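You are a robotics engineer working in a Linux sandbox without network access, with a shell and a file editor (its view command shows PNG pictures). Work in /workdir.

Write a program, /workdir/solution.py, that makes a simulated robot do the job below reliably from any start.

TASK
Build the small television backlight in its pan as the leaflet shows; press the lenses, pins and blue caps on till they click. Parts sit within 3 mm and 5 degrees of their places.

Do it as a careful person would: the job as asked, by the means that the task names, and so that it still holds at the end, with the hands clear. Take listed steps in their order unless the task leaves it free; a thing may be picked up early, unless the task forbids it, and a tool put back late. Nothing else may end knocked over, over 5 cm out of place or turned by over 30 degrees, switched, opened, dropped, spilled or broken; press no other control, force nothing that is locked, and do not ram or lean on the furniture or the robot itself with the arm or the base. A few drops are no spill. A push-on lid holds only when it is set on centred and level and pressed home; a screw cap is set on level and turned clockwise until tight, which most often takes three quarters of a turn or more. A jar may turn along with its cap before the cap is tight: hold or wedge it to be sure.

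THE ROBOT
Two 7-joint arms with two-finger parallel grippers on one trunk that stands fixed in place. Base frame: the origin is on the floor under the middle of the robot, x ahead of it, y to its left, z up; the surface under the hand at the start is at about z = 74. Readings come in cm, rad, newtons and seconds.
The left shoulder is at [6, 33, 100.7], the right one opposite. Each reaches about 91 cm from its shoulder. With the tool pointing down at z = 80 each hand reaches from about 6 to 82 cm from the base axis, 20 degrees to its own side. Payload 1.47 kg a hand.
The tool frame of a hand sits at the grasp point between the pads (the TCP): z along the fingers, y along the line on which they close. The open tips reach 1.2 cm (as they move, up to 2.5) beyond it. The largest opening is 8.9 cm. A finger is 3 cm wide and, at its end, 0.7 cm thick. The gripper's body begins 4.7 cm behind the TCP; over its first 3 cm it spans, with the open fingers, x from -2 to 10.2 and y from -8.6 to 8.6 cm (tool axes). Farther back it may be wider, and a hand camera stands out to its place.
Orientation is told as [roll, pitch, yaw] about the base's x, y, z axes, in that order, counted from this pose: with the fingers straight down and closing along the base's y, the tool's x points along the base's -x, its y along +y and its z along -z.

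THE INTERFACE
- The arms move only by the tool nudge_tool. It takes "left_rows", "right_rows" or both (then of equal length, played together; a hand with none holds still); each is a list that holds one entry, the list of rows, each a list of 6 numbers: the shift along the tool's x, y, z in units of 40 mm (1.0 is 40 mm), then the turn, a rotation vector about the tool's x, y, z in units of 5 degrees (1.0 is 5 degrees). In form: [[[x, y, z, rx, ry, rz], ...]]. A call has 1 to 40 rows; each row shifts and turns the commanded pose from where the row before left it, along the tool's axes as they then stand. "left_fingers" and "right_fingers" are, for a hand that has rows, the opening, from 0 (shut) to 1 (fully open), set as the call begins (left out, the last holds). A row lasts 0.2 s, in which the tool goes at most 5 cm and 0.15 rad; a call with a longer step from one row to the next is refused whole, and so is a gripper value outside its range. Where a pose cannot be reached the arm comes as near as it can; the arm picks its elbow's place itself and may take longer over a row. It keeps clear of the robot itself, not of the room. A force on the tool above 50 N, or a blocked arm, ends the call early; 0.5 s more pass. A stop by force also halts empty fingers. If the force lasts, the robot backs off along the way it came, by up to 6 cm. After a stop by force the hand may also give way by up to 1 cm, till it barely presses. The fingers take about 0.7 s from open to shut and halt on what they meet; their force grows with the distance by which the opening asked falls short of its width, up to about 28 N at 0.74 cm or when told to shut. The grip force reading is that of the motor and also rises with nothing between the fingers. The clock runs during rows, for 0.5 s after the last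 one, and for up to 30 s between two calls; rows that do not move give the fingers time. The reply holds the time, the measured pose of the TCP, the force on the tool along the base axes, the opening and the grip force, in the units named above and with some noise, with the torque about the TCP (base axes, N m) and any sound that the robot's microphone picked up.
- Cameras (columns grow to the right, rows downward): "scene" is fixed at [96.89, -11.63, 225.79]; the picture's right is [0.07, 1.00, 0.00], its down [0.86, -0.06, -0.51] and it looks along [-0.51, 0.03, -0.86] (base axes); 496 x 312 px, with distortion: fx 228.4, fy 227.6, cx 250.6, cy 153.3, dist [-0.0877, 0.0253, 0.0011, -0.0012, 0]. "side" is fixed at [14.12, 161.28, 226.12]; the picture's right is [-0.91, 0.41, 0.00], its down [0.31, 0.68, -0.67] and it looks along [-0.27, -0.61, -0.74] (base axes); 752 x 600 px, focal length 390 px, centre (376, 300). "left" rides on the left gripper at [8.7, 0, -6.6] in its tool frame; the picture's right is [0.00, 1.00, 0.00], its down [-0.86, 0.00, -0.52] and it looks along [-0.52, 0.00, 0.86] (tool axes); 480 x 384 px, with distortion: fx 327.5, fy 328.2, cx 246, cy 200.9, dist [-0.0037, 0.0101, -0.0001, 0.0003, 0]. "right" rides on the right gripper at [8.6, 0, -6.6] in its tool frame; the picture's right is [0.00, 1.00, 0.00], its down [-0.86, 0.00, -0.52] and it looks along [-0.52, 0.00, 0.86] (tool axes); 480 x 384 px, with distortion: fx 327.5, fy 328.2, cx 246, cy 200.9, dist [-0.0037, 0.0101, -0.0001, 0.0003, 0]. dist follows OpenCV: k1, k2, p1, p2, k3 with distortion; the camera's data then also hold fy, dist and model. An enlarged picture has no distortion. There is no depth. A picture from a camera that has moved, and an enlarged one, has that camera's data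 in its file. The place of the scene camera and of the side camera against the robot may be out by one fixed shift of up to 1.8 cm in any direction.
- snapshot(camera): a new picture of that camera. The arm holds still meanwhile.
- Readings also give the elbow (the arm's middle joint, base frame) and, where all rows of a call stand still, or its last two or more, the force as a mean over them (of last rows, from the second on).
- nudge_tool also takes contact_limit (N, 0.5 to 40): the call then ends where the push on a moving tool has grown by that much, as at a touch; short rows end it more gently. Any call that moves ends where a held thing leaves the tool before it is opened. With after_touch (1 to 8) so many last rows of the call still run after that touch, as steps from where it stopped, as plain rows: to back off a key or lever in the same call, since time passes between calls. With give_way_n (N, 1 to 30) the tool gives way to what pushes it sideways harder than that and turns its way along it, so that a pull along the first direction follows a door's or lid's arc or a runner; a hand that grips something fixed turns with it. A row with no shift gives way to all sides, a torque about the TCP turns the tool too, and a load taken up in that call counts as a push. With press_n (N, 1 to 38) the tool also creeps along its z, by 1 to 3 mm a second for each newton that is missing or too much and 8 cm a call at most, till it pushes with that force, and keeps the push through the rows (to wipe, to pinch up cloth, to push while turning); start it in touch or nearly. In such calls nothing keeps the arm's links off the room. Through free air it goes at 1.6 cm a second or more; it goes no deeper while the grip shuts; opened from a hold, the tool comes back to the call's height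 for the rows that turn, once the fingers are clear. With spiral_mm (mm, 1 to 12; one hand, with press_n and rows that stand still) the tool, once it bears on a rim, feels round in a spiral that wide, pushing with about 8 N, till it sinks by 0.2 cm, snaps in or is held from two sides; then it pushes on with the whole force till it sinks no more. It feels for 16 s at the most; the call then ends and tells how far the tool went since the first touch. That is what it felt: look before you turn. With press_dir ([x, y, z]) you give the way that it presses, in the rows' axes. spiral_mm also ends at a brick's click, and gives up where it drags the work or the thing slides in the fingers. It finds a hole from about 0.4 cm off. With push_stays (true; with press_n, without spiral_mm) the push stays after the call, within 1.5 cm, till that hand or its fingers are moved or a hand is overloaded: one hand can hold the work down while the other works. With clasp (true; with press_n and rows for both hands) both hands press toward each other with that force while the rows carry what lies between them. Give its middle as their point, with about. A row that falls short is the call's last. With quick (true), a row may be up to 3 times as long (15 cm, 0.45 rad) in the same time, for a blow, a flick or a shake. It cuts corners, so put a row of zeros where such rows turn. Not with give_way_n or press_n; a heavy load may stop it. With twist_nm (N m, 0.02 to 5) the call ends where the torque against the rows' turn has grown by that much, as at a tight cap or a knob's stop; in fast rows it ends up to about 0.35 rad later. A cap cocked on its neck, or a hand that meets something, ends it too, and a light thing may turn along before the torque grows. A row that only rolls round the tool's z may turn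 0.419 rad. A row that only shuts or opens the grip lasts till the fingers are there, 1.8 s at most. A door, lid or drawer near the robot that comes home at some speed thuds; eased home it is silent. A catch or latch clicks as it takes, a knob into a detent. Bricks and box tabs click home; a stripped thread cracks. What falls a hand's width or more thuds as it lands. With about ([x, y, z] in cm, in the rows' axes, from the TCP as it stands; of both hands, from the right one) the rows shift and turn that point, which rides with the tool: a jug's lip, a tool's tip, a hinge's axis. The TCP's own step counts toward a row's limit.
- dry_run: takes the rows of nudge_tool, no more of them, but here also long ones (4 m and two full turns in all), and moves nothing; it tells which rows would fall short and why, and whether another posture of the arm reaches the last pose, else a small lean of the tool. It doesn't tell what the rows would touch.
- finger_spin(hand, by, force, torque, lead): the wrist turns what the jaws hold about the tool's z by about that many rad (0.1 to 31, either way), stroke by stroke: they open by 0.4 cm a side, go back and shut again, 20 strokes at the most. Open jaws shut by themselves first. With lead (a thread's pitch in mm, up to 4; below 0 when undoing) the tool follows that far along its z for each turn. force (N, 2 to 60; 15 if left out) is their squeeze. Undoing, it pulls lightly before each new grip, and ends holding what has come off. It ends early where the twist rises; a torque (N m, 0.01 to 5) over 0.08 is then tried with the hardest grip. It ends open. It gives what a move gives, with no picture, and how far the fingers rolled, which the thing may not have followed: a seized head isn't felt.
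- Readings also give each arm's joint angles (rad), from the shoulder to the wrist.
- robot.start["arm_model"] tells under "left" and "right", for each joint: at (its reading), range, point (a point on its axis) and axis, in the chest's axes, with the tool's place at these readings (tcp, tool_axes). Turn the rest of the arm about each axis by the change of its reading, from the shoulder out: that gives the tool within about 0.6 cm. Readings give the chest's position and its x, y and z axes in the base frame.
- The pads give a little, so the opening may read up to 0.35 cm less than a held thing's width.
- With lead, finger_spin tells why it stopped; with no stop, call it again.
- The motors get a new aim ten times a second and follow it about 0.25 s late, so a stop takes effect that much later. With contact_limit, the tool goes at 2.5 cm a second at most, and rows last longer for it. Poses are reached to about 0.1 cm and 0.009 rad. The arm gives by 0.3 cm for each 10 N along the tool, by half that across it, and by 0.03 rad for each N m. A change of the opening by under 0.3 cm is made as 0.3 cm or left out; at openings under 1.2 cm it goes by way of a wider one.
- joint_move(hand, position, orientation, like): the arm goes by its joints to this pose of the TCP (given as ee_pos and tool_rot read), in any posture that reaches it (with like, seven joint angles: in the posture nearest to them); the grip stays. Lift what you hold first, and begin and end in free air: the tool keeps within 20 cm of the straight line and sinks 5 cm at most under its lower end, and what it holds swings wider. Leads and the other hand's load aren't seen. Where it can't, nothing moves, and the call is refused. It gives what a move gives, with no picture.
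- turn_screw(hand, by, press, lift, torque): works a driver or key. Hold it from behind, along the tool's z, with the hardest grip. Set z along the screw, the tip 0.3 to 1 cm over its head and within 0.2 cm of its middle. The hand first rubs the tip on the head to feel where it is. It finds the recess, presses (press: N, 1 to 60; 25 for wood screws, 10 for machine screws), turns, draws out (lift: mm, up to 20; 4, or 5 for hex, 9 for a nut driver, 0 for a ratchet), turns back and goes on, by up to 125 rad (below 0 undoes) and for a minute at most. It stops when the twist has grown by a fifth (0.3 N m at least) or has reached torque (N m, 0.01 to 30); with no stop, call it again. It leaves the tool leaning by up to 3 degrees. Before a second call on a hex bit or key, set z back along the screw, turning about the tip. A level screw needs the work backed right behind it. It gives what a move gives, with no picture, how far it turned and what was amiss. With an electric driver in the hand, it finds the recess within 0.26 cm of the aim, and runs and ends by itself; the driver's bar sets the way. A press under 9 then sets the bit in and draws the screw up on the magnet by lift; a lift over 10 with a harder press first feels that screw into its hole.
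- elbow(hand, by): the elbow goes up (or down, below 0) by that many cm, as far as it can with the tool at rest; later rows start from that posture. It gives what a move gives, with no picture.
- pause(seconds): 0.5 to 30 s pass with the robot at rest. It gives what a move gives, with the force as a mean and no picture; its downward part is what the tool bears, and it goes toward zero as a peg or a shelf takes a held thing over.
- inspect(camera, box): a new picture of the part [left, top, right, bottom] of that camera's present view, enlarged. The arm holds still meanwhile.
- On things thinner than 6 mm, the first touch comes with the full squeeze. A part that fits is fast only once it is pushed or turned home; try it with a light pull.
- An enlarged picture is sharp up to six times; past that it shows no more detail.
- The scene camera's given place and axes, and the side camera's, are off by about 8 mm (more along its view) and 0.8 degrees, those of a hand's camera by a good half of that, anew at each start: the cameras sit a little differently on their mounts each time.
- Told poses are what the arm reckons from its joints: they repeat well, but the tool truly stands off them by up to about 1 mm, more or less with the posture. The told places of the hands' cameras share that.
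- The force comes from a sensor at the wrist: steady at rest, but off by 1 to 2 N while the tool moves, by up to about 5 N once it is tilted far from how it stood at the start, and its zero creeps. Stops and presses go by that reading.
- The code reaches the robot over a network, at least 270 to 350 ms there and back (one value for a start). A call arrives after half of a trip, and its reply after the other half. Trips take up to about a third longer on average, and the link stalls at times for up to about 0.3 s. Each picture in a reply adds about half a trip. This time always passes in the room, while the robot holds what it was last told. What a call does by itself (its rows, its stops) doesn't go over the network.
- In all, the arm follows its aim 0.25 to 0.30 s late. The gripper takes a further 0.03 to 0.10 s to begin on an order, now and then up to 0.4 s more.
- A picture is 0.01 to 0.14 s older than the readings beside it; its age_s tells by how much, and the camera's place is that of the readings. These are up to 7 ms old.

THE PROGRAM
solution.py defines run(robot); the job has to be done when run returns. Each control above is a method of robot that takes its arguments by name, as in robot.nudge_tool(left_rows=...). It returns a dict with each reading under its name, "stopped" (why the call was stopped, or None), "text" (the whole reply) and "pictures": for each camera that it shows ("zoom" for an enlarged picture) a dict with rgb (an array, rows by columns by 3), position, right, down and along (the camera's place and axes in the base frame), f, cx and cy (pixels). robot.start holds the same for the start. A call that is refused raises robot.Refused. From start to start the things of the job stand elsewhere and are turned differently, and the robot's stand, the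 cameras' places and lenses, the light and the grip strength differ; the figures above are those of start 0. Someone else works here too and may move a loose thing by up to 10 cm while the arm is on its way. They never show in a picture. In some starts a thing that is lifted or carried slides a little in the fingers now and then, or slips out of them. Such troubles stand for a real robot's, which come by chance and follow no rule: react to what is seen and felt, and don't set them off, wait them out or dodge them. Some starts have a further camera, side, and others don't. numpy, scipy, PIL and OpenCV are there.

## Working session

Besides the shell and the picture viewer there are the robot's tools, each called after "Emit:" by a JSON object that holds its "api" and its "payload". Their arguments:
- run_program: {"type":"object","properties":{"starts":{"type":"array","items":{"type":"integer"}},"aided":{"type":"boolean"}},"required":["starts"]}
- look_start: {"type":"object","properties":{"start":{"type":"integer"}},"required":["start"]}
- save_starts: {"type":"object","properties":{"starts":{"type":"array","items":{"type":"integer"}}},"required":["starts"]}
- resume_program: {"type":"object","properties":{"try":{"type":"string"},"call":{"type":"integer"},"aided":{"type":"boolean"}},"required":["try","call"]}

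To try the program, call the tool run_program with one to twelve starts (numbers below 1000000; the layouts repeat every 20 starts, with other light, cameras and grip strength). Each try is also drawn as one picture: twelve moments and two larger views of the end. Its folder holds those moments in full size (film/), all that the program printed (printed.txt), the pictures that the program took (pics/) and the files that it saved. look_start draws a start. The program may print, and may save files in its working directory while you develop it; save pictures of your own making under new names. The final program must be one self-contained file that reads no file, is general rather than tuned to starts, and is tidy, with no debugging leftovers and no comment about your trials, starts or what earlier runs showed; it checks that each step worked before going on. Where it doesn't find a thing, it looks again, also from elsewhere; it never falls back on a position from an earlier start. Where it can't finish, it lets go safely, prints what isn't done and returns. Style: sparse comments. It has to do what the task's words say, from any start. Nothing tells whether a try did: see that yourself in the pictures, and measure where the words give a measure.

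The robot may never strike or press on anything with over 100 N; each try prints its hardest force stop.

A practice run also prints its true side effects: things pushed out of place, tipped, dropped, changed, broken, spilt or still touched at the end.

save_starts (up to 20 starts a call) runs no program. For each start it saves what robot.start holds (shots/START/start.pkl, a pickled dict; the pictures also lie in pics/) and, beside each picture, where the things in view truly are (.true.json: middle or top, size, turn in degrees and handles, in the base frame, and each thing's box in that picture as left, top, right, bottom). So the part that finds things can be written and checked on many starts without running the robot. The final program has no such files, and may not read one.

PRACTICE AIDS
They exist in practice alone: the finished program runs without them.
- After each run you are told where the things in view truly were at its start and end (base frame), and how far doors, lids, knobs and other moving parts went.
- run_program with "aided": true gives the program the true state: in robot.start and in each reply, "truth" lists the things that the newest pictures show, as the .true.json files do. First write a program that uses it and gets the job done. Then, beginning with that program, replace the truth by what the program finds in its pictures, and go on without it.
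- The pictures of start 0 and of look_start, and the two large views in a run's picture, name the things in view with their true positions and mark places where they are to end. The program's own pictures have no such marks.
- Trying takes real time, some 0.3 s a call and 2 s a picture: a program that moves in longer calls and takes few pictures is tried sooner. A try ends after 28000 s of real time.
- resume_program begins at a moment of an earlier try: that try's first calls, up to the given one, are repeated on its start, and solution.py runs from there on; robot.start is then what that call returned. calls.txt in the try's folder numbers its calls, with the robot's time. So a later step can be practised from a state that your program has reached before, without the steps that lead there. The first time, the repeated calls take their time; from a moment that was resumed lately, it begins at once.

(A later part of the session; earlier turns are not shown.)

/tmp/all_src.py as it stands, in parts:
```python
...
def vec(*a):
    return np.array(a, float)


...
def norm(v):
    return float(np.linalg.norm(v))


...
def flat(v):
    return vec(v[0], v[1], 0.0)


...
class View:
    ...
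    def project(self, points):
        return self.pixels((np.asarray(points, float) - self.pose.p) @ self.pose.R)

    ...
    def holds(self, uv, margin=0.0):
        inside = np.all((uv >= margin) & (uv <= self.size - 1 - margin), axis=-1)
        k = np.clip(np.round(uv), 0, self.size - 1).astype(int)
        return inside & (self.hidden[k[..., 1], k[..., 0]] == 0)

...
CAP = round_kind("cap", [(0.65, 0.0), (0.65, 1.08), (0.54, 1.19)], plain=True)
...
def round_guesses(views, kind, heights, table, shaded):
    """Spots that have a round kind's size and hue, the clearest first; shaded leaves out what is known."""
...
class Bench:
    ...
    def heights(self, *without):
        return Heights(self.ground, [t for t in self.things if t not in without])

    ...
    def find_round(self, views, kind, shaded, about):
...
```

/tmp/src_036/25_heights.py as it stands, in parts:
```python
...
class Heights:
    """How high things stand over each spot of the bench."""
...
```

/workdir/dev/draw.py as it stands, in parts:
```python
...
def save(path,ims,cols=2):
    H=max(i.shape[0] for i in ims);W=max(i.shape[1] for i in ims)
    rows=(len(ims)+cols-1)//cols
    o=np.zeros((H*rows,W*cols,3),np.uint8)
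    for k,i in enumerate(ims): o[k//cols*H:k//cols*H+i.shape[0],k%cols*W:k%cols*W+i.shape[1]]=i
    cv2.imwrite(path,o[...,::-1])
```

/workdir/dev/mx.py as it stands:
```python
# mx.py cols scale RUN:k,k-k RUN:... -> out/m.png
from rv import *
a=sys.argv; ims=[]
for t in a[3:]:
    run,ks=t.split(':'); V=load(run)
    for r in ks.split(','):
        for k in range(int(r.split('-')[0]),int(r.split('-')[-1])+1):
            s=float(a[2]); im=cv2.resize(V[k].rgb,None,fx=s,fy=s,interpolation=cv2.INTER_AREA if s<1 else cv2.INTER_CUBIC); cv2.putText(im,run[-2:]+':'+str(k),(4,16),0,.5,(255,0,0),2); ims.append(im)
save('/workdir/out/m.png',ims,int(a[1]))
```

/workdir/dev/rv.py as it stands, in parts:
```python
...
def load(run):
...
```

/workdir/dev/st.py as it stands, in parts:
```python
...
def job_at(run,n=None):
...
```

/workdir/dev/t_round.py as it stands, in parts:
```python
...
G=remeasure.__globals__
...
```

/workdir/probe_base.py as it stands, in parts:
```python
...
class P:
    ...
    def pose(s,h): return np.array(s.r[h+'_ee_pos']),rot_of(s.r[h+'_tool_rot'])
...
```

View /workdir/out/m.png

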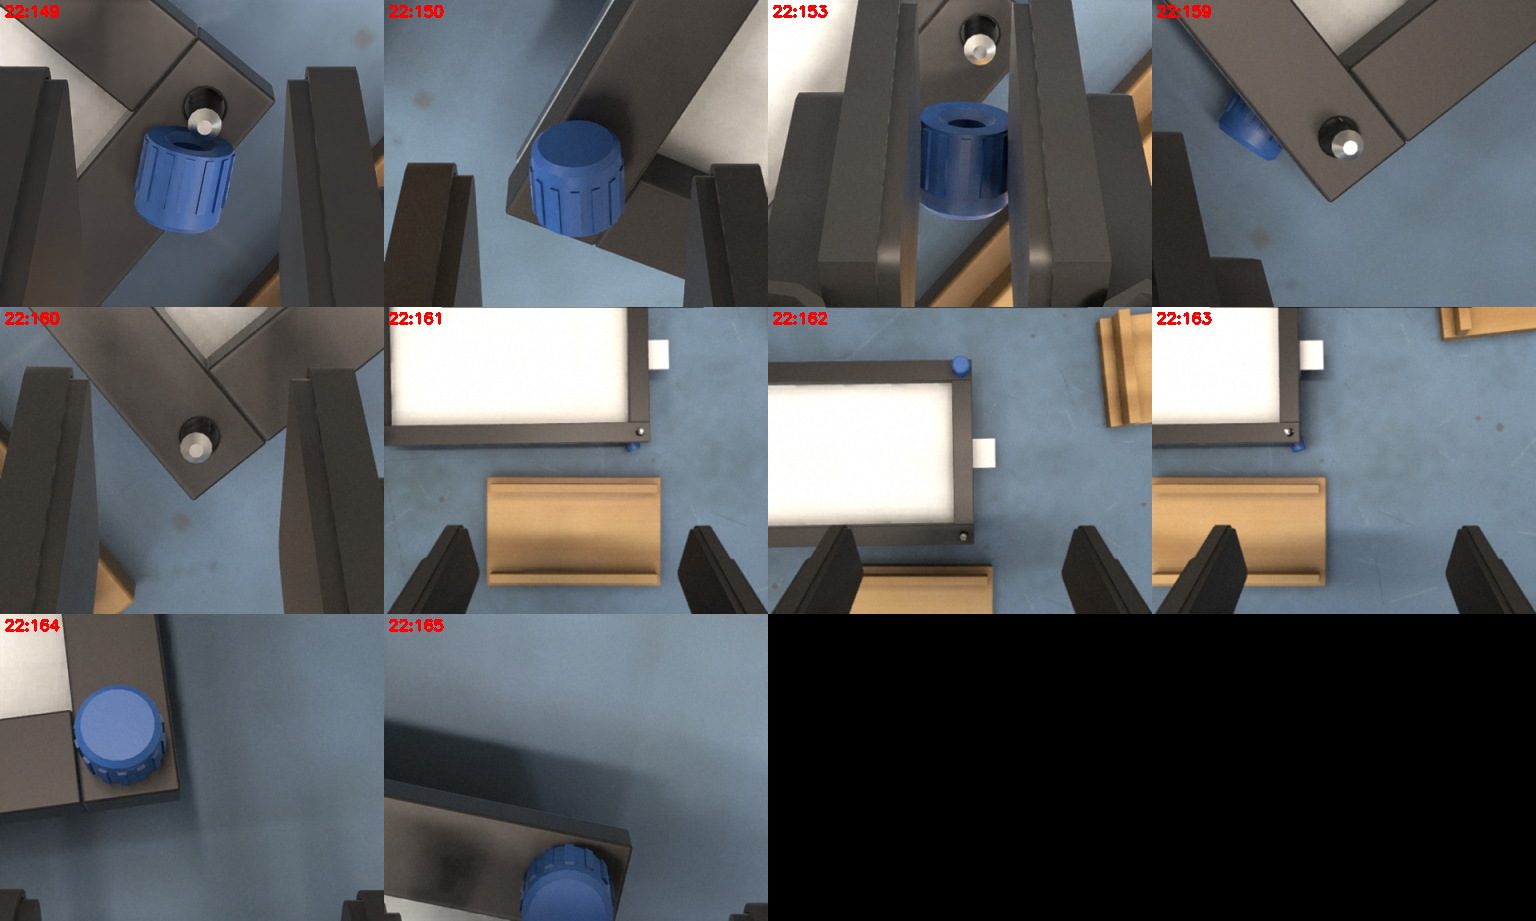

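```bash
cd /workdir/dev && cat t_search.py st.py rv.py; tail -48 ../runs/036_start122/printed.txt | grep -E "pic|search" | tr -s ' ' | tr '\n' ' ' | cut -c1-900
```

```text
# offline nearby search for lost round parts
from t_round import *
from st import job_at
import re,gzip
def searches(pattern,kind):
    out=[]
    for d in sorted(glob.glob('/workdir/runs/'+pattern)):
        try: M=pickle.load(open(d+'/measured.pkl','rb'))
        except Exception: continue
        L=open(d+'/printed.txt').read().split('\n')
        for i,l in enumerate(L):
            if l.startswith(kind+': it slipped'):
                j=next((j for j in range(i,len(L)) if 'search '+kind in L[j]),None)
                c=j and next((int(x.split()[2]) for x in L[j:] if x.startswith('## checkpoint')),None)
                if not c: continue
                ks=[int(re.search(r'pic (\d+)',x).group(1)) for x in L[i:j] if '(pic ' in x][:3]
                s=pickle.load(gzip.open(d+f'/state_{c}.pkl')); V=load(d.split('/')[-1])
                about=np.mean([V[k].at_height(V[k].c,74) for k in ks],0)+vec(1,0,4)
                last=max(n for n,t in enumerate(s['things']) if t[0]==kind) if '[]' not in L[j] else None
                known=[Pose(*t[1]).p for n,t in enumerate(s['things']) if t[0]==kind and n!=last]
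                cand=[m[4] for m in M if m[0]==kind and m[4] and m[1][0]>ks[0] and all(norm(flat(np.array(m[4][0])-p))>1.2 for p in known)
                      and not any(n==kind and norm(flat(p[0]-m[4][0]))<.6 for n,p in m[5]) and norm(flat(np.array(m[4][0])-about))<13]
                if d.endswith('027_start63') and ks[0]==99: cand=[([68.8,13.2,74.8],30,0)]
                if cand: out.append(dict(run=d.split('/')[-1],ks=ks,c=c,last=last,about=about,t=cand[0]))
    return out
def one(s):
    G['print']=lambda *a,**k:None; G['CLEAR']=len(sys.argv)<4
    J=job_at(s['run'],s['c']); b=J.bench; V=load(s['run']); K=KINDS[kind]
    if s['last'] is not None: b.things.pop(s['last'])
    views=[V[k] for k in s['ks']]; t0=time.time()
    F=sorted(b.candidates(views,K,s['about']) if hasattr(b,'candidates') else b.find_round(views,K,True,s['about'])+b.find_round(views,K,False,s['about']),key=lambda p:-p.score)
    F=[p for p in distinct(F,.9) if p.score+.005*distance(p,s['about'])>.45]
    e=[norm(flat(p(K.middle)-s['t'][0])) for p in F]; r=next((i for i,x in enumerate(e) if x<1.2),-1)
    return r,'%s %s z%.1f t%d d%.0f rank %d err %.1f | %s %.0fs'%(s['run'][:3]+s['run'][-2:],s['ks'][0],s['t'][0][2],s['t'][1],norm(flat(s['about']-s['t'][0])),r,e[r] if r>=0 else 9,' '.join('%.2f%s'%(p.score,'*'*(i==r)) for i,p in enumerate(F[:6])),time.time()-t0)
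if __name__=='__main__':
    kind=sys.argv[1]; S=searches(sys.argv[2] if len(sys.argv)>2 else '02[57]*',kind)
    with mp.Pool(2) as p: R=p.map(one,S,1)
    for r in R: print(r[1])
    print(len(R),[sum(r[0]==k for r in R) for k in (0,1,2,3,-1)])
from shapefit import *
import gzip,glob,time
class R: pass
def job_at(run,n=None):
    d=glob.glob(f'/workdir/runs/{run}*')[0]
    f=d+f'/state_{n}.pkl' if n else max(glob.glob(d+'/state_*.pkl'),key=lambda f:int(f.split('_')[-1][:-4]))
    s=pickle.load(gzip.open(f)); r=R(); r.start=s['start']; J=Job(r); b=J.bench
    K={k.name:k for k in list(COUNTS)+[BLOCK]}
    b.table,b.bare,b.covered,g=s['maps']; b.level[:]=b.table; b.ground=np.where(g>b.table+.2,g,b.table).astype(np.float32)
    for name,pose,seat,tries,missed in s['things']:
        t=Thing(K[name],Pose(*pose)); t.seat=seat and Pose(*seat); b.things.append(t)
    return J
def desc(t,P):
    if not P: return 'NONE'
    c,arm,gr=P; at=attitude((t.pose@gr.pose).R)
    return f'{arm.side[0]} {c:.1f} {gr.use} az{at[0]:.0f} t{at[1]:.0f} r{at[2]:.0f} w{gr.wide:.1f}'
# helpers to replay a run's pictures: V=load('015'); V[k] is the View of picture k
import sys,glob,pickle,json,gzip; sys.path.insert(0,'/workdir/dev')
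from shapefit import *
def load(run):
    d=glob.glob(f'/workdir/runs/{run}*')[0]
    fs=[f for f in sorted(glob.glob(d+'/pics/*.png'),key=lambda f:int(f.split('/')[-1].split('_')[0])) if '/000_' not in f]
    class L(dict):
        def __missing__(s,k):
            _,side,pose,tool,f,c,dist,width=[c for c in cams if c[0]==k][0][:8]
            last=[c for c in cams if c[1]==side][-1]; P=Pose(*tool)@Pose(*last[3]).inv()@Pose(*last[2]); pose=(P.p,P.R); R=pose[1]
            v=View(dict(rgb=cv2.imread(fs[k-1-skip])[...,::-1],f=f[0],fy=f[1],cx=c[0]+.5,cy=c[1]+.5,dist=dist,position=pose[0],right=R[:,0],down=R[:,1],along=R[:,2]))
            v.tool=Pose(*tool); v.width=width; v.side=side
            for low,high in hand_boxes(width)[:8]: v.cover(v.tool(box_points(low-.02,high+.02,9.0)))
            s[k]=v; return v
    cams=pickle.load(open(d+'/cams.pkl','rb')); skip=cams[-1][0]-len(fs)
    o=L(); o.dir=d; o.n=cams[-1][0]; return o
def sheet(run,ks,cols=3,scale=1.0,out='/workdir/out/m.png'):
    V=load(run); ims=[]
    for k in ks:
        im=cv2.resize(V[k].rgb,None,fx=scale,fy=scale,interpolation=cv2.INTER_AREA if scale<1 else cv2.INTER_CUBIC); cv2.putText(im,str(k),(4,16),0,.55,(255,0,0),2); ims.append(im)
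    save(out,ims,cols)
if __name__=='__main__':
    a=sys.argv; ks=[]
    for t in a[4:]: ks+=list(range(int(t.split('-')[0]),int(t.split('-')[-1])+1))
    sheet(a[1],ks,int(a[2]),float(a[3]))
 (pic 162 call 753)  (pic 163 call 755)  search cap [(array([ 77.7, -16.4, 74.8]), np.float64(0.54))]  (pic 164 call 757)  (pic 165 call 760)  (pic 166 call 763)  (pic 167 call 765)  (pic 168 call 767)  search cap []  (pic 169 call 771)  (pic 170 call 773)  (pic 171 call 775)  (pic 172 call 777)  (pic 173 call 780)  (pic 174 call 782)  (pic 175 call 784)  (pic 176 call 786)  (pic 177 call 788)  (pic 178 call 790)  search cap []  (pic 179 call 793)  (pic 180 call 795)  (pic 181 call 797)  (pic 182 call 799)  (pic 183 call 801)  (pic 184 call 803)  (pic 185 call 806)  (pic 186 call 808)  (pic 187 call 810)  (pic 188 call 812)  (pic 189 call 814)  (pic 190 call 816)  (pic 191 call 818)  (pic 192 call 820)  (pic 193 call 822)  (pic 194 call 824)  (pic 195 call 826)  search cap [] 
```

```bash
cd /workdir/dev && cat > t_cap.py <<'E'
from t_round import *
from st import job_at
J=job_at('036_start122',760); b=J.bench; V=load('036_start122'); T=vec(62.1,-17,74.6)
G['print']=lambda *a,**k:None
H=Heights(b.level,b.things); ims=[]
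for k in range(161,196):
    v=V[k]; uv=v.project(T)
    if v.holds(uv):
        g=[[ (q.p.round(1),round(q.score,2)) for q in round_guesses([v],CAP,H,b.table,sh) if norm(flat(q.p-T))<2] for sh in (True,False)]
        print(k,v.pose.p.round(0),g)
        im=cv2.getRectSubPix(v.rgb,(60,60),tuple(map(float,uv))); im=cv2.resize(im,None,fx=4,fy=4,interpolation=cv2.INTER_CUBIC); cv2.putText(im,str(k),(4,16),0,.5,(255,0,0),2); ims.append(im)
save('/workdir/out/m.png',ims,6)
for ks in ((161,162,163),range(166,179),range(166,196)):
    views=[V[k] for k in ks]
    for sh in (True,False):
        print(sh,[(p(CAP.middle).round(1).tolist(),round(p.score,2)) for p in b.find_round(views,CAP,sh,vec(62.4,-16.5,78))])
E
OMP_NUM_THREADS=1 python3 t_cap.py; cat ../src/25_heights.py
```

```text
AREA = (vec(30.0, -82.0), vec(100.0, 56.0))
CELL = 0.1


def grid(step, z):
    x, y = np.meshgrid(*[a + step * np.arange(round((b - a) / step)) for a, b in zip(*AREA)], indexing="ij")
    return np.stack([x, y, np.full_like(x, z)], -1)


def cells(points):
    last = np.round((AREA[1] - AREA[0]) / CELL) - 1
    k = np.clip(np.round((np.asarray(points)[..., :2] - AREA[0]) / CELL), 0, last).astype(int)
    return k[..., 0], k[..., 1]


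def swell(field, radius):
    return cv2.dilate(field, cv2.getStructuringElement(cv2.MORPH_ELLIPSE, (2 * int(round(radius / CELL)) + 1,) * 2))


class Thing:
    def __init__(self, kind, pose):
        self.kind, self.pose = kind, pose
        self.seat = None
        self.views, self.missed, self.stops, self.tries = [], [], [], 0
        self.measured = self.cramped = False
        self.lost_at = None

    @property
    def middle(self):
        return self.pose(self.kind.middle)

    @property
    def sure(self):
        return self.measured or self.pose.score > 0.62


class Heights:
    """How high things stand over each spot of the bench."""

    def __init__(self, ground, things):
        self.z, self.things = ground.copy(), things
        for thing in things:
            points = thing.pose(thing.kind.solid)
            tops = np.maximum(points[:, 2], ground[cells(points)] + 0.08)
            np.maximum.at(self.z, cells(points), tops.astype(np.float32))
        self.close, self.wide = swell(self.z, 0.1), swell(self.z, 0.7)

    def only(self, *kinds):
        return Heights(np.full_like(self.z, self.z.min()), [t for t in self.things if t.kind in kinds])

    def at(self, points):
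        return self.z[cells(points)]

    def gap(self, points, wide=False):
        return float(np.min(points[:, 2] - (self.wide if wide else self.close)[cells(points)]))

    def in_sight(self, points, eye):
        """The share of the points that nothing hides from the eye."""
        ways = (eye - points) / (eye[2] - points[:, 2:])
        trail = points[:, None] + ways[:, None] * np.arange(0.3, 4.6, 0.15)[:, None]
        return float(np.mean(np.all(trail[..., 2] > self.at(trail), axis=1)))

    def without_edges(self, view):
        """The view, less the edges that belong to the known things."""
        view = copy.copy(view)
        view.hidden = view.hidden.copy()
        for thing in self.things:
            rows = thing.kind.shape.edges(thing.pose.inv()(view.pose.p))
            rows = moved(np.vstack([rows, *CREASES.get(thing.kind, ())]), thing.pose)
            rows = rows[unit(rows[:, :3] - view.pose.p) @ view.pose.axis > 0.6]
            if len(rows):
                width = max(1, round(0.24 * view.f[0] / np.median(np.linalg.norm(rows[:, :3] - view.pose.p, axis=1))))
                ends = np.stack([view.project(rows[:, :3] + half * rows[:, 3:6]) for half in (-0.17, 0.17)], 1)
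                cv2.polylines(view.hidden, np.round(ends).astype(np.int32), False, 1, width)
        return view

    def shade(self, view, table):
        """The pixels of a view that show something standing on the bench."""
        h, w = view.rgb.shape[:2]
        rays = view.rays(np.stack(np.meshgrid(np.arange(0.5, w, 2), np.arange(0.5, h, 2)), -1))
        mask = np.zeros(rays.shape[:2], bool)
        for z in table + vec(0.04, 0.7, 1.2, 1.7, 2.15, 2.65, 3.7, 4.6):
            mask |= self.close[cells(view.pose.p + rays * (z - view.pose.p[2]) / np.minimum(rays[..., 2:], -1e-3))] >= z
        return cv2.resize(cv2.dilate(mask.astype(np.uint8), np.ones((2, 2), np.uint8)), (w, h)) > 0Traceback (most recent call last):
  File "/workdir/dev/t_cap.py", line 3, in <module>
    J=job_at('036_start122',760); b=J.bench; V=load('036_start122'); T=vec(62.1,-17,74.6)
  File "/workdir/dev/st.py", line 7, in job_at
    s=pickle.load(gzip.open(f)); r=R(); r.start=s['start']; J=Job(r); b=J.bench
                                                              ~~~^^^
  File "/tmp/all_src.py", line 1837, in __init__
    self.troubles = (Setback, robot.Refused, ValueError, IndexError, cv2.error)
                              ^^^^^^^^^^^^^
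AttributeError: 'R' object has no attribute 'Refused'
```

View /workdir/out/m.png

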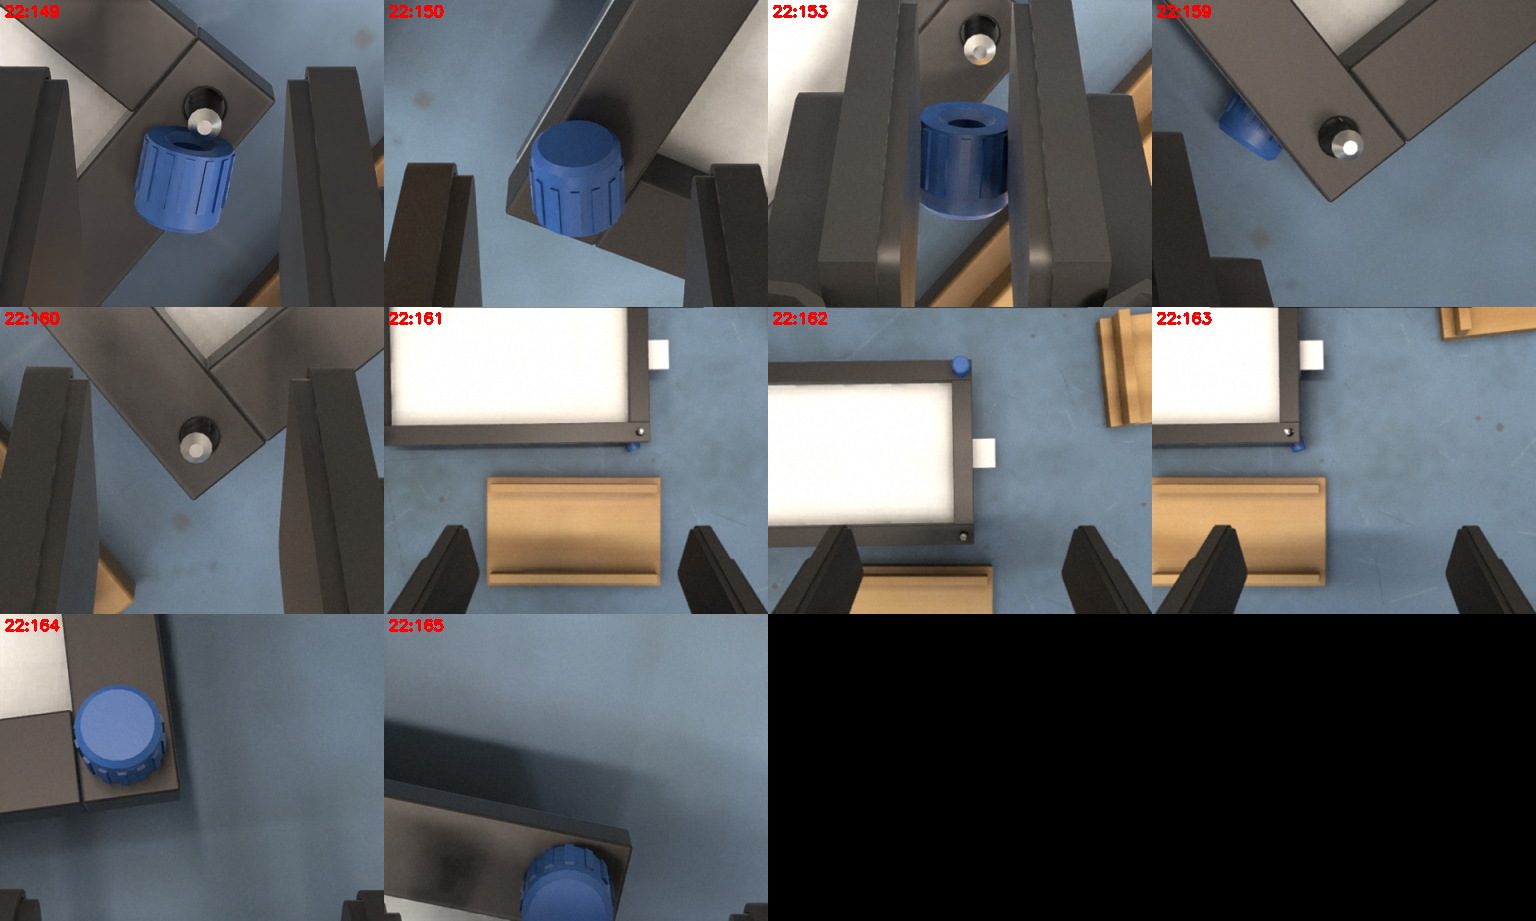

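```bash
cd /workdir/dev && sed -i 's/^class R: pass/class R: Refused=KeyError/' st.py && OMP_NUM_THREADS=1 python3 t_cap.py 2>&1 | sed 's/np.float64//g; s/array//g'
```

```text
161 [ 60. -12.  99.] [[(([ 61.4, -16.6,  74.6]), 0.21)], [(([ 61.7, -16.6,  74.6]), 0.41)]]
162 [ 68. -17.  99.] [[], []]
163 [ 60. -22.  99.] [[(([ 61.5, -16.7,  74.6]), 0.25)], [(([ 61.8, -17.2,  74.6]), 0.44)]]
166 [ 57. -16.  99.] [[(([ 61.4, -16.8,  74.6]), 0.23)], [(([ 61.8, -16.7,  74.6]), 0.46)]]
167 [ 66. -13.  99.] [[], []]
168 [ 65. -22.  99.] [[], [(([ 62.3, -17.9,  77.9]), 0.33)]]
173 [ 76. -12. 106.] [[], []]
174 [ 50. -12. 106.] [[], [(([ 61.9, -16.5,  74.7]), 0.51)]]
175 [ 50. -34. 106.] [[], [(([ 61.8, -17. ,  74.6]), 0.5)]]
186 [ 63.  -3. 106.] [[], [(([ 61.4, -16.6,  74.6]), 0.2)]]
187 [ 44.  -3. 106.] [[(([ 61.1, -16.5,  74.6]), 0.2)], [(([ 61.7, -16.4,  74.6]), 0.5)]]
188 [ 44. -24. 106.] [[], [(([ 61.6, -16.9,  74.6]), 0.52)]]
189 [ 63. -24. 106.] [[], [(([ 62.1, -17.9,  77.9]), 0.36)]]
True [([61.7, -16.9, 74.5], (0.27))]
False [([62.1, -16.8, 74.5], (0.3)), ([77.1, -16.5, 75.0], (0.53)), ([52.8, -2.8, 74.7], (-0.08))]
True [([61.8, -16.8, 74.8], (0.16)), ([64.3, 7.3, 74.5], (0.07)), ([75.3, 7.5, 74.6], (0.09)), ([78.3, -17.3, 74.5], (0.13)), ([59.5, 4.2, 74.2], (0.1))]
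False [([62.0, -16.8, 74.6], (0.4)), ([62.6, -17.7, 78.0], (-0.08)), ([77.6, -16.0, 74.6], (0.12)), ([77.5, -17.1, 74.8], (0.19)), ([63.8, 6.6, 74.6], (0.13)), ([60.3, 4.3, 74.6], (0.12)), ([78.0, -17.3, 74.5], (0.17)), ([75.4, 6.7, 75.0], (0.16)), ([64.0, 7.0, 74.5], (0.13)), ([58.2, 21.5, 75.8], (-0.19)), ([53.5, 21.4, 75.8], (-0.19)), ([58.2, 25.5, 75.8], (-0.21)), ([59.5, -7.6, 74.5], (-0.04)), ([53.5, -2.9, 74.8], (-0.08)), ([53.2, 25.6, 75.5], (-0.21)), ([59.5, -5.7, 74.5], (-0.06)), ([59.5, -4.4, 74.5], (-0.07)), ([58.2, 17.6, 75.8], (-0.17)), ([60.6, 0.4, 74.8], (-0.09)), ([58.1, 29.4, 75.7], (-0.23))]
True [([61.8, -16.8, 74.8], (0.16)), ([64.3, 7.1, 74.6], (0.09)), ([78.1, -15.1, 74.4], (0.16)), ([75.3, 7.5, 74.6], (0.07)), ([77.4, 6.0, 74.5], (0.08)), ([78.3, -17.4, 74.5], (0.09)), ([74.0, 6.0, 74.5], (0.12)), ([61.9, 5.7, 74.3], (0.18)), ([59.7, 4.1, 74.5], (0.1)), ([50.3, 23.1, 74.8], (-0.2))]
False [([62.0, -16.8, 74.7], (0.44)), ([62.2, -17.6, 78.1], (0.16)), ([77.6, -16.0, 74.6], (0.12)), ([77.5, -17.1, 74.8], (0.19)), ([63.8, 6.6, 74.6], (0.12)), ([76.9, 3.1, 74.7], (0.15)), ([77.3, -18.0, 74.7], (0.18)), ([60.6, 4.4, 74.9], (0.13)), ([78.0, -18.7, 74.4], (0.15)), ([77.9, -17.2, 74.7], (0.16)), ([75.1, 6.9, 74.8], (0.11)), ([63.9, 6.9, 74.6], (0.14)), ([74.4, 5.7, 75.0], (0.17)), ([77.0, 5.8, 74.4], (0.11)), ([58.4, 17.4, 75.9], (-0.17)), ([57.7, 22.5, 76.0], (-0.2)), ([58.3, 21.5, 75.7], (-0.19)), ([53.5, 22.1, 76.0], (-0.2)), ([53.5, 21.4, 75.8], (-0.19)), ([58.3, 25.3, 75.8], (-0.21))]
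```

View /workdir/out/m.png

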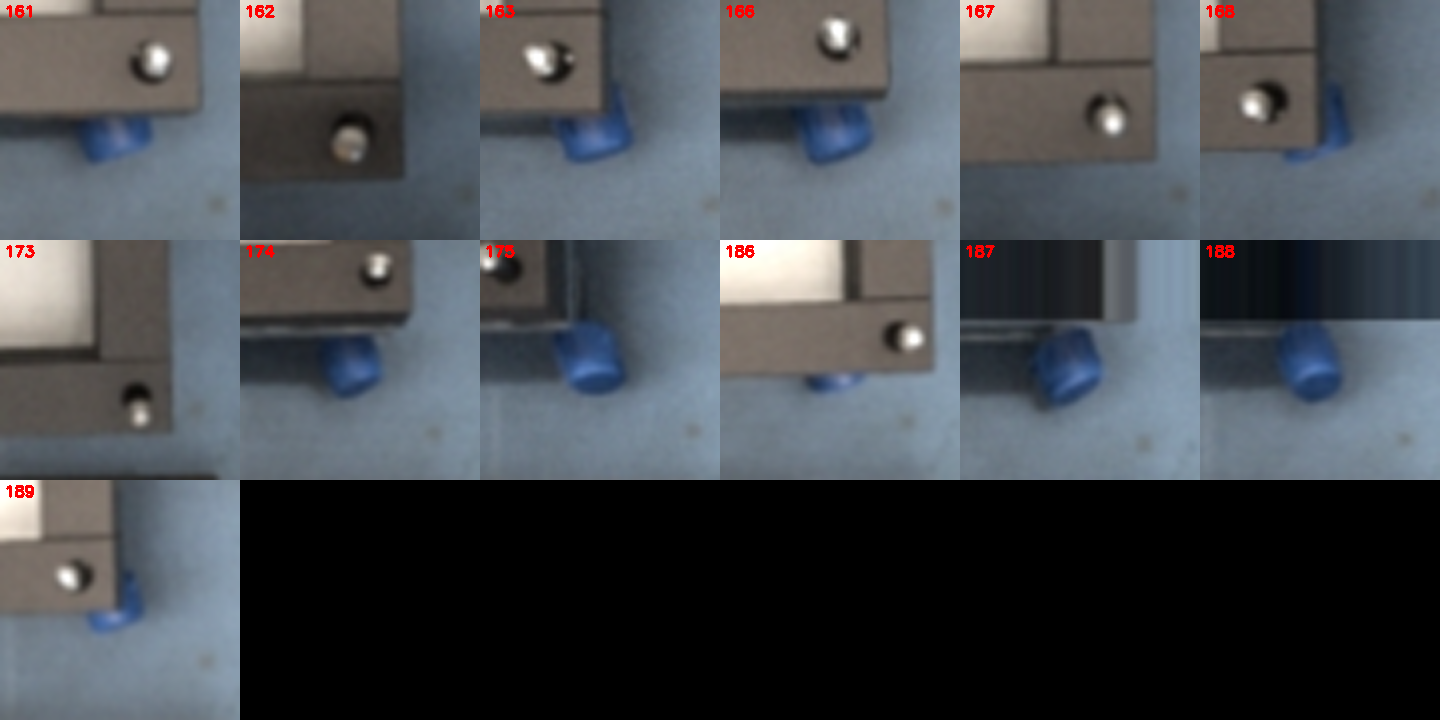

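```bash
cd /workdir/dev && cat hm.py; OMP_NUM_THREADS=1 python3 - <<'E'
from st import *
from rv import load
V=load('036_start130')
J=job_at('036_start130',193); b=J.bench
H=b.heights()
im=cv2.applyColorMap(np.clip((H.z-73.5)*45,0,255).astype(np.uint8),cv2.COLORMAP_JET)[...,::-1].copy()
im[b.top==0]//=2
im=im[::-1,::-1][200:,700:]
im=cv2.resize(im,(480,384))
f=cv2.imread('/workdir/runs/036_start130/film/'+sorted(__import__('os').listdir('/workdir/runs/036_start130/film'))[-1])[...,::-1]
save('/workdir/out/m.png',[im,V[9].rgb,V[10].rgb,V[48].rgb,V[49].rgb,cv2.resize(f,(480,384))],3)
E
sed -n 150,175p ../runs/036_start130/printed.txt | cut -c1-200
```

```text
from st import *
def hmap(J,c,r=20,extra=()):
    h=J.bench.heights().z; i,j=cells(np.array(c)); n=int(r/CELL)
    a=np.clip((h-74)/3,0,1); im=cv2.applyColorMap((a*255).astype(np.uint8),cv2.COLORMAP_VIRIDIS)[...,::-1].copy()
    im=im[max(0,i-n):i+n,max(0,j-n):j+n][::-1,::-1]
    return cv2.resize(im,None,fx=1.5,fy=1.5,interpolation=cv2.INTER_NEAREST)
if __name__=='__main__':
    ims=[]
    for n in sys.argv[2:]:
        J=job_at(sys.argv[1],int(n)); t=J.bench.loose(STRIP)[-1]; ims.append(hmap(J,t.pose.p)); print(t.pose.p,t.pose.yaw,J.bench.pan.pose.p)
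    cv2.imwrite('/workdir/out/m.png',np.hstack([cv2.resize(i,(600,600)) for i in ims])[...,::-1])
         (pic 50 call 209)
         (pic 51 call 211)
      strip 0.93 2 [ 65.49 -33.59  73.98] 1.3849151888037163
      level 0.92 [ 65.49 -33.59  74.  ]
      grounded 0.0
   pick strip right fit 5.6 [ 64.8 -35.6  76.8] [72. 29.  0.]
      short 0.17 True width 1.78 [ 0.1 -1.1  4.5]
         (pic 52 call 220)
      hold firm 0.89 [-0.03  0.05  0.  ] 0.9 loose 0.89 [-0.03  0.05 -0.03] [ 0.18  0.09 -0.92]
         (pic 53 call 223)
      hold firm 0.79 [-0. -0.  0.] 0.1 loose 0.80 [-0.01 -0.   -0.06] [ 1.24 -0.28  0.62]
         (pic 54 call 224)
      pan 0.94 [0.05 0.   0.11] -0.17 0.1
      aim [ 3. 29. -0.] [-0.04  0.   -0.05] [-0.1   0.11  0.15]
      sway 0.07 [ 0.7 -0.2  1.2]
      down 0.07 [ 1.2 -0.4  0.8]
         (pic 55 call 231)
      seated 0.71 pan 0.93 [[-0.03, -0.02, 0.02], [-0.03, -0.01, 0.02], [0.0, -0.01, -0.18], [0.0, -0.01, -0.19]]
## checkpoint 231 t 478 done 3
         (pic 56 call 234)
         (pic 57 call 236)
      round 0.89 1 0.89 [60.49 17.92 75.86] [60.49 17.92 75.85]
   pick lens right fit 2.7 [60.9 18.3 78.4] [44. 15. -0.]
      short -0.01 False width 1.78 [ 0.6 -0.4  0.5]
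         (pic 58 call 242)
      hold firm 0.63 [-0.06  0.04  0.  ] 0.0 loose 0.64 [-0.07  0.03 -0.02] [0. 0. 0.]
```

View /workdir/out/m.png

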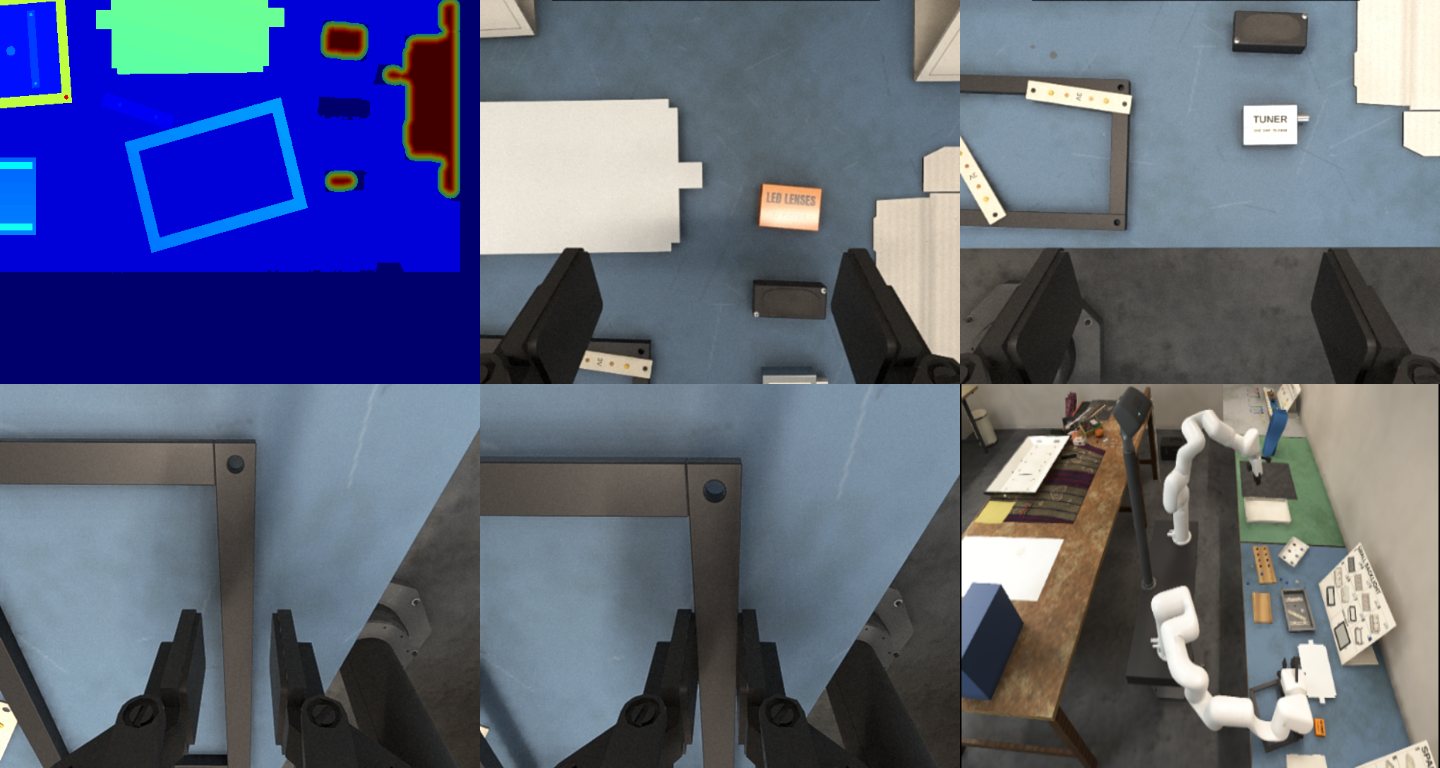

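```bash
cd /workdir && grep -B14 -A8 "didn't close" runs/036_start134/printed.txt | cut -c1-200; grep -H -B3 "didn't close" runs/03[0-6]*/printed.txt | grep -E "pick|short" | sed 's/runs.//; s/.printed.txt-//' | cut -c1-130
```

```text
      seat 0.76 [0.01 0.01 0.  ]
      aim [40. 30. -0.] [-0.02 -0.01 -0.11] [0.19 0.01 0.17]
      down 0.31
         (nudge_tool 525: ['heard: snap'])
      pressed [ 0.4  1.1 24.9] [ 68.74 -14.64  77.95]
      press True [ 0.05 -0.01  0.02]
## checkpoint 528 t 1110 done 11
      untangle [ 2.13 -0.13 -2.6   2.05 -0.05  0.72 -0.1 ]
         (pic 119 call 535)
         (pic 120 call 537)
      round 0.85 107 0.85 [50.19 19.42 74.58] [50.19 19.42 74.57]
   pick pin left turn 9.9 [51.5 19.8 76.7] [16. -0.  0.]
         (nudge_tool 542: ['heard: thud'])
      short 0.01 False width 0.00 [-0.9 -0.8  0.3]
pin: the fingers didn't close on it
## checkpoint 544 t 1145 done 11
         (pic 121 call 546)
         (pic 122 call 548)
      round 0.05 116 0.04 [48.79 19.88 74.64] [48.65 20.   74.55]
      TRUE ([69.0, -14.5, 75.6], 0, 115.0)
pin: it isn't where it was seen
         (pic 123 call 550)
         (pic 124 call 553)
031_start102   pick strip right fit 13.1 [71.9 -7.4 77.5] [-7. 28. 28.]
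031_start102      short 0.14 True width 0.00 [ 1.3 -0.9  0.7]
031_start102   pick strip left fit 2.7 [67.8 -6.7 77.3] [ 8. 29. -0.]
031_start102      short -0.06 True width 2.35 [-0.8  2.7  0.3]
031_start104   pick strip left shift 20.7 [ 48.6 -24.6  76.8] [ 5. 28.  2.]
031_start104      short 0.02 True width 0.20 [-0.2 -1.1  3.4]
031_start104   pick strip right shift 21.4 [ 48.9 -24.5  76.7] [  7. -15.   5.]
031_start104      short 0.08 True width 0.16 [-0.5 -1.3  3.1]
031_start108   pick pin left turn 11.6 [69.9 10.8 76.7] [-113.   -0.    0.]
031_start108      short -0.05 False width 0.00 [ 0.   0.4 -0.1]
031_start108   pick pin right fit 2.9 [ 57.5 -36.5  77. ] [-74.  -8.  -0.]
031_start108      short 0.16 False width 0.00 [1.  0.9 3.3]
031_start109   pick strip right fit 8.5 [ 54.7 -41.9  76.8] [18. 29.  8.]
031_start109      short 0.07 True width 0.00 [-0.4  1.4  2.6]
031_start110   pick cap left fit 2.9 [49.3  9.6 77.2] [-66.  32.   0.]
031_start110      short -0.04 False width 0.00 [ 0.2 -0.7  0.2]
032_start114   pick strip right fit 2.8 [ 50.2 -50.8  77.6] [-39.  15.   0.]
032_start114      short 0.14 True width 0.00 [-0.2  0.5  5.5]
032_start114   pick strip right fit 4.3 [ 56.6 -38.7  77.2] [ 6. 20.  0.]
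032_start114      short 0.27 True width 0.00 [ 0.4 -0.5 -0.4]
032_start117   pick strip left fit 2.0 [71.9  5.9 76.8] [-12.  29.   0.]
032_start117      short 0.16 True width 0.00 [-0.8  0.4  4.2]
032_start123   pick pin right fit 2.9 [ 64.8 -46.2  77. ] [-83.  -8.   0.]
032_start123      short 0.55 True width 1.79 [-0.1 -0.2  0.5]
032_start129   pick strip right fit 8.0 [ 56.8 -41.1  76.8] [18. 29.  7.]
032_start129      short 0.15 True width 0.00 [ 1.3 -0.2  0.8]
034_start76   pick strip right fit 3.2 [64.   5.3 76.7] [89. 22. -0.]
034_start76      short 0.26 True width 0.00 [-0.7 -0.7  5.4]
034_start76   pick strip left fit 4.1 [63.8  8.4 76.8] [-93.  29.   0.]
034_start76      short 0.18 True width 0.00 [-0.6  0.1  2.8]
036_start130   pick strip right fit 5.0 [ 48.5 -23.6  77.2] [-10.  33. -19.]
036_start130      short 0.44 True width 0.67 [ 1.1 -0.5 13.3]
036_start134   pick pin left turn 9.9 [51.5 19.8 76.7] [16. -0.  0.]
036_start134      short 0.01 False width 0.00 [-0.9 -0.8  0.3]
```

```bash
cd /workdir/dev && sed -n 535,545p ../runs/036_start134/calls.txt; grep -B6 "pick pin left turn 11.6" ../runs/031_start108/printed.txt | cut -c1-150; grep -A9 "pick pin left turn 11.6" ../runs/031_start108/printed.txt | cut -c1-150;  grep -B4 -A8 "pick cap left fit 2.9 \[49.3" ../runs/031_start110/printed.txt | cut -c1-150; OMP_NUM_THREADS=1 python3 mx.py 4 0.8 036_start134:119-122
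```

```text
535 1127.9 s inspect
536 1129.7 s nudge_tool
537 1130.3 s inspect
538 1133.0 s nudge_tool
539 1135.2 s nudge_tool
540 1136.6 s nudge_tool
541 1139.2 s nudge_tool
542 1141.2 s nudge_tool
543 1143.1 s nudge_tool
544 1145.0 s nudge_tool
545 1146.8 s nudge_tool
      hold firm 0.66 [-0.06  0.09  0.  ] 0.0 loose 0.65 [-0.05  0.09  0.02] [-0.17 -1.01  0.57]
   set down [ 66.76 -47.28  77.  ] [60. 68. -0.] 38.000375157700304
## checkpoint 380 t 731 done 10
         (pic 85 call 384)
         (pic 86 call 386)
      round 0.82 107 0.82 [70.4  12.01 74.57] [70.4  12.01 74.57]
   pick pin left turn 11.6 [69.9 10.8 76.7] [-113.   -0.    0.]
   pick pin left turn 11.6 [69.9 10.8 76.7] [-113.   -0.    0.]
      short -0.05 False width 0.00 [ 0.   0.4 -0.1]
pin: the fingers didn't close on it
## checkpoint 396 t 762 done 10
         (pic 87 call 400)
         (pic 88 call 402)
      round 0.79 119 0.64 [ 67.1  -46.79  74.31] [ 67.06 -46.78  74.47]
      TRUE ([67.3, -45.9, 74.9], 39, -155.0)
         (pic 89 call 404)
      round 0.73 36 0.72 [ 67.33 -46.01  75.04] [ 67.35 -46.02  75.  ]
         (pic 145 call 595)
      round 0.85 2 0.83 [49.41  9.45 74.63] [49.41  9.45 74.58]
         (pic 146 call 597)
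      round 0.8 179 0.8 [49.41  9.45 74.56] [49.41  9.44 74.59]
   pick cap left fit 2.9 [49.3  9.6 77.2] [-66.  32.   0.]
      short -0.04 False width 0.00 [ 0.2 -0.7  0.2]
cap: the fingers didn't close on it
## checkpoint 603 t 1281 done 17
         (pic 147 call 606)
         (pic 148 call 608)
      round 0.0 95 0.0 [49.2   9.36 74.58] [49.21  9.36 74.65]
      TRUE ([46.9, 0.3, 74.6], 0, -120.0)
cap: it isn't where it was seen
```

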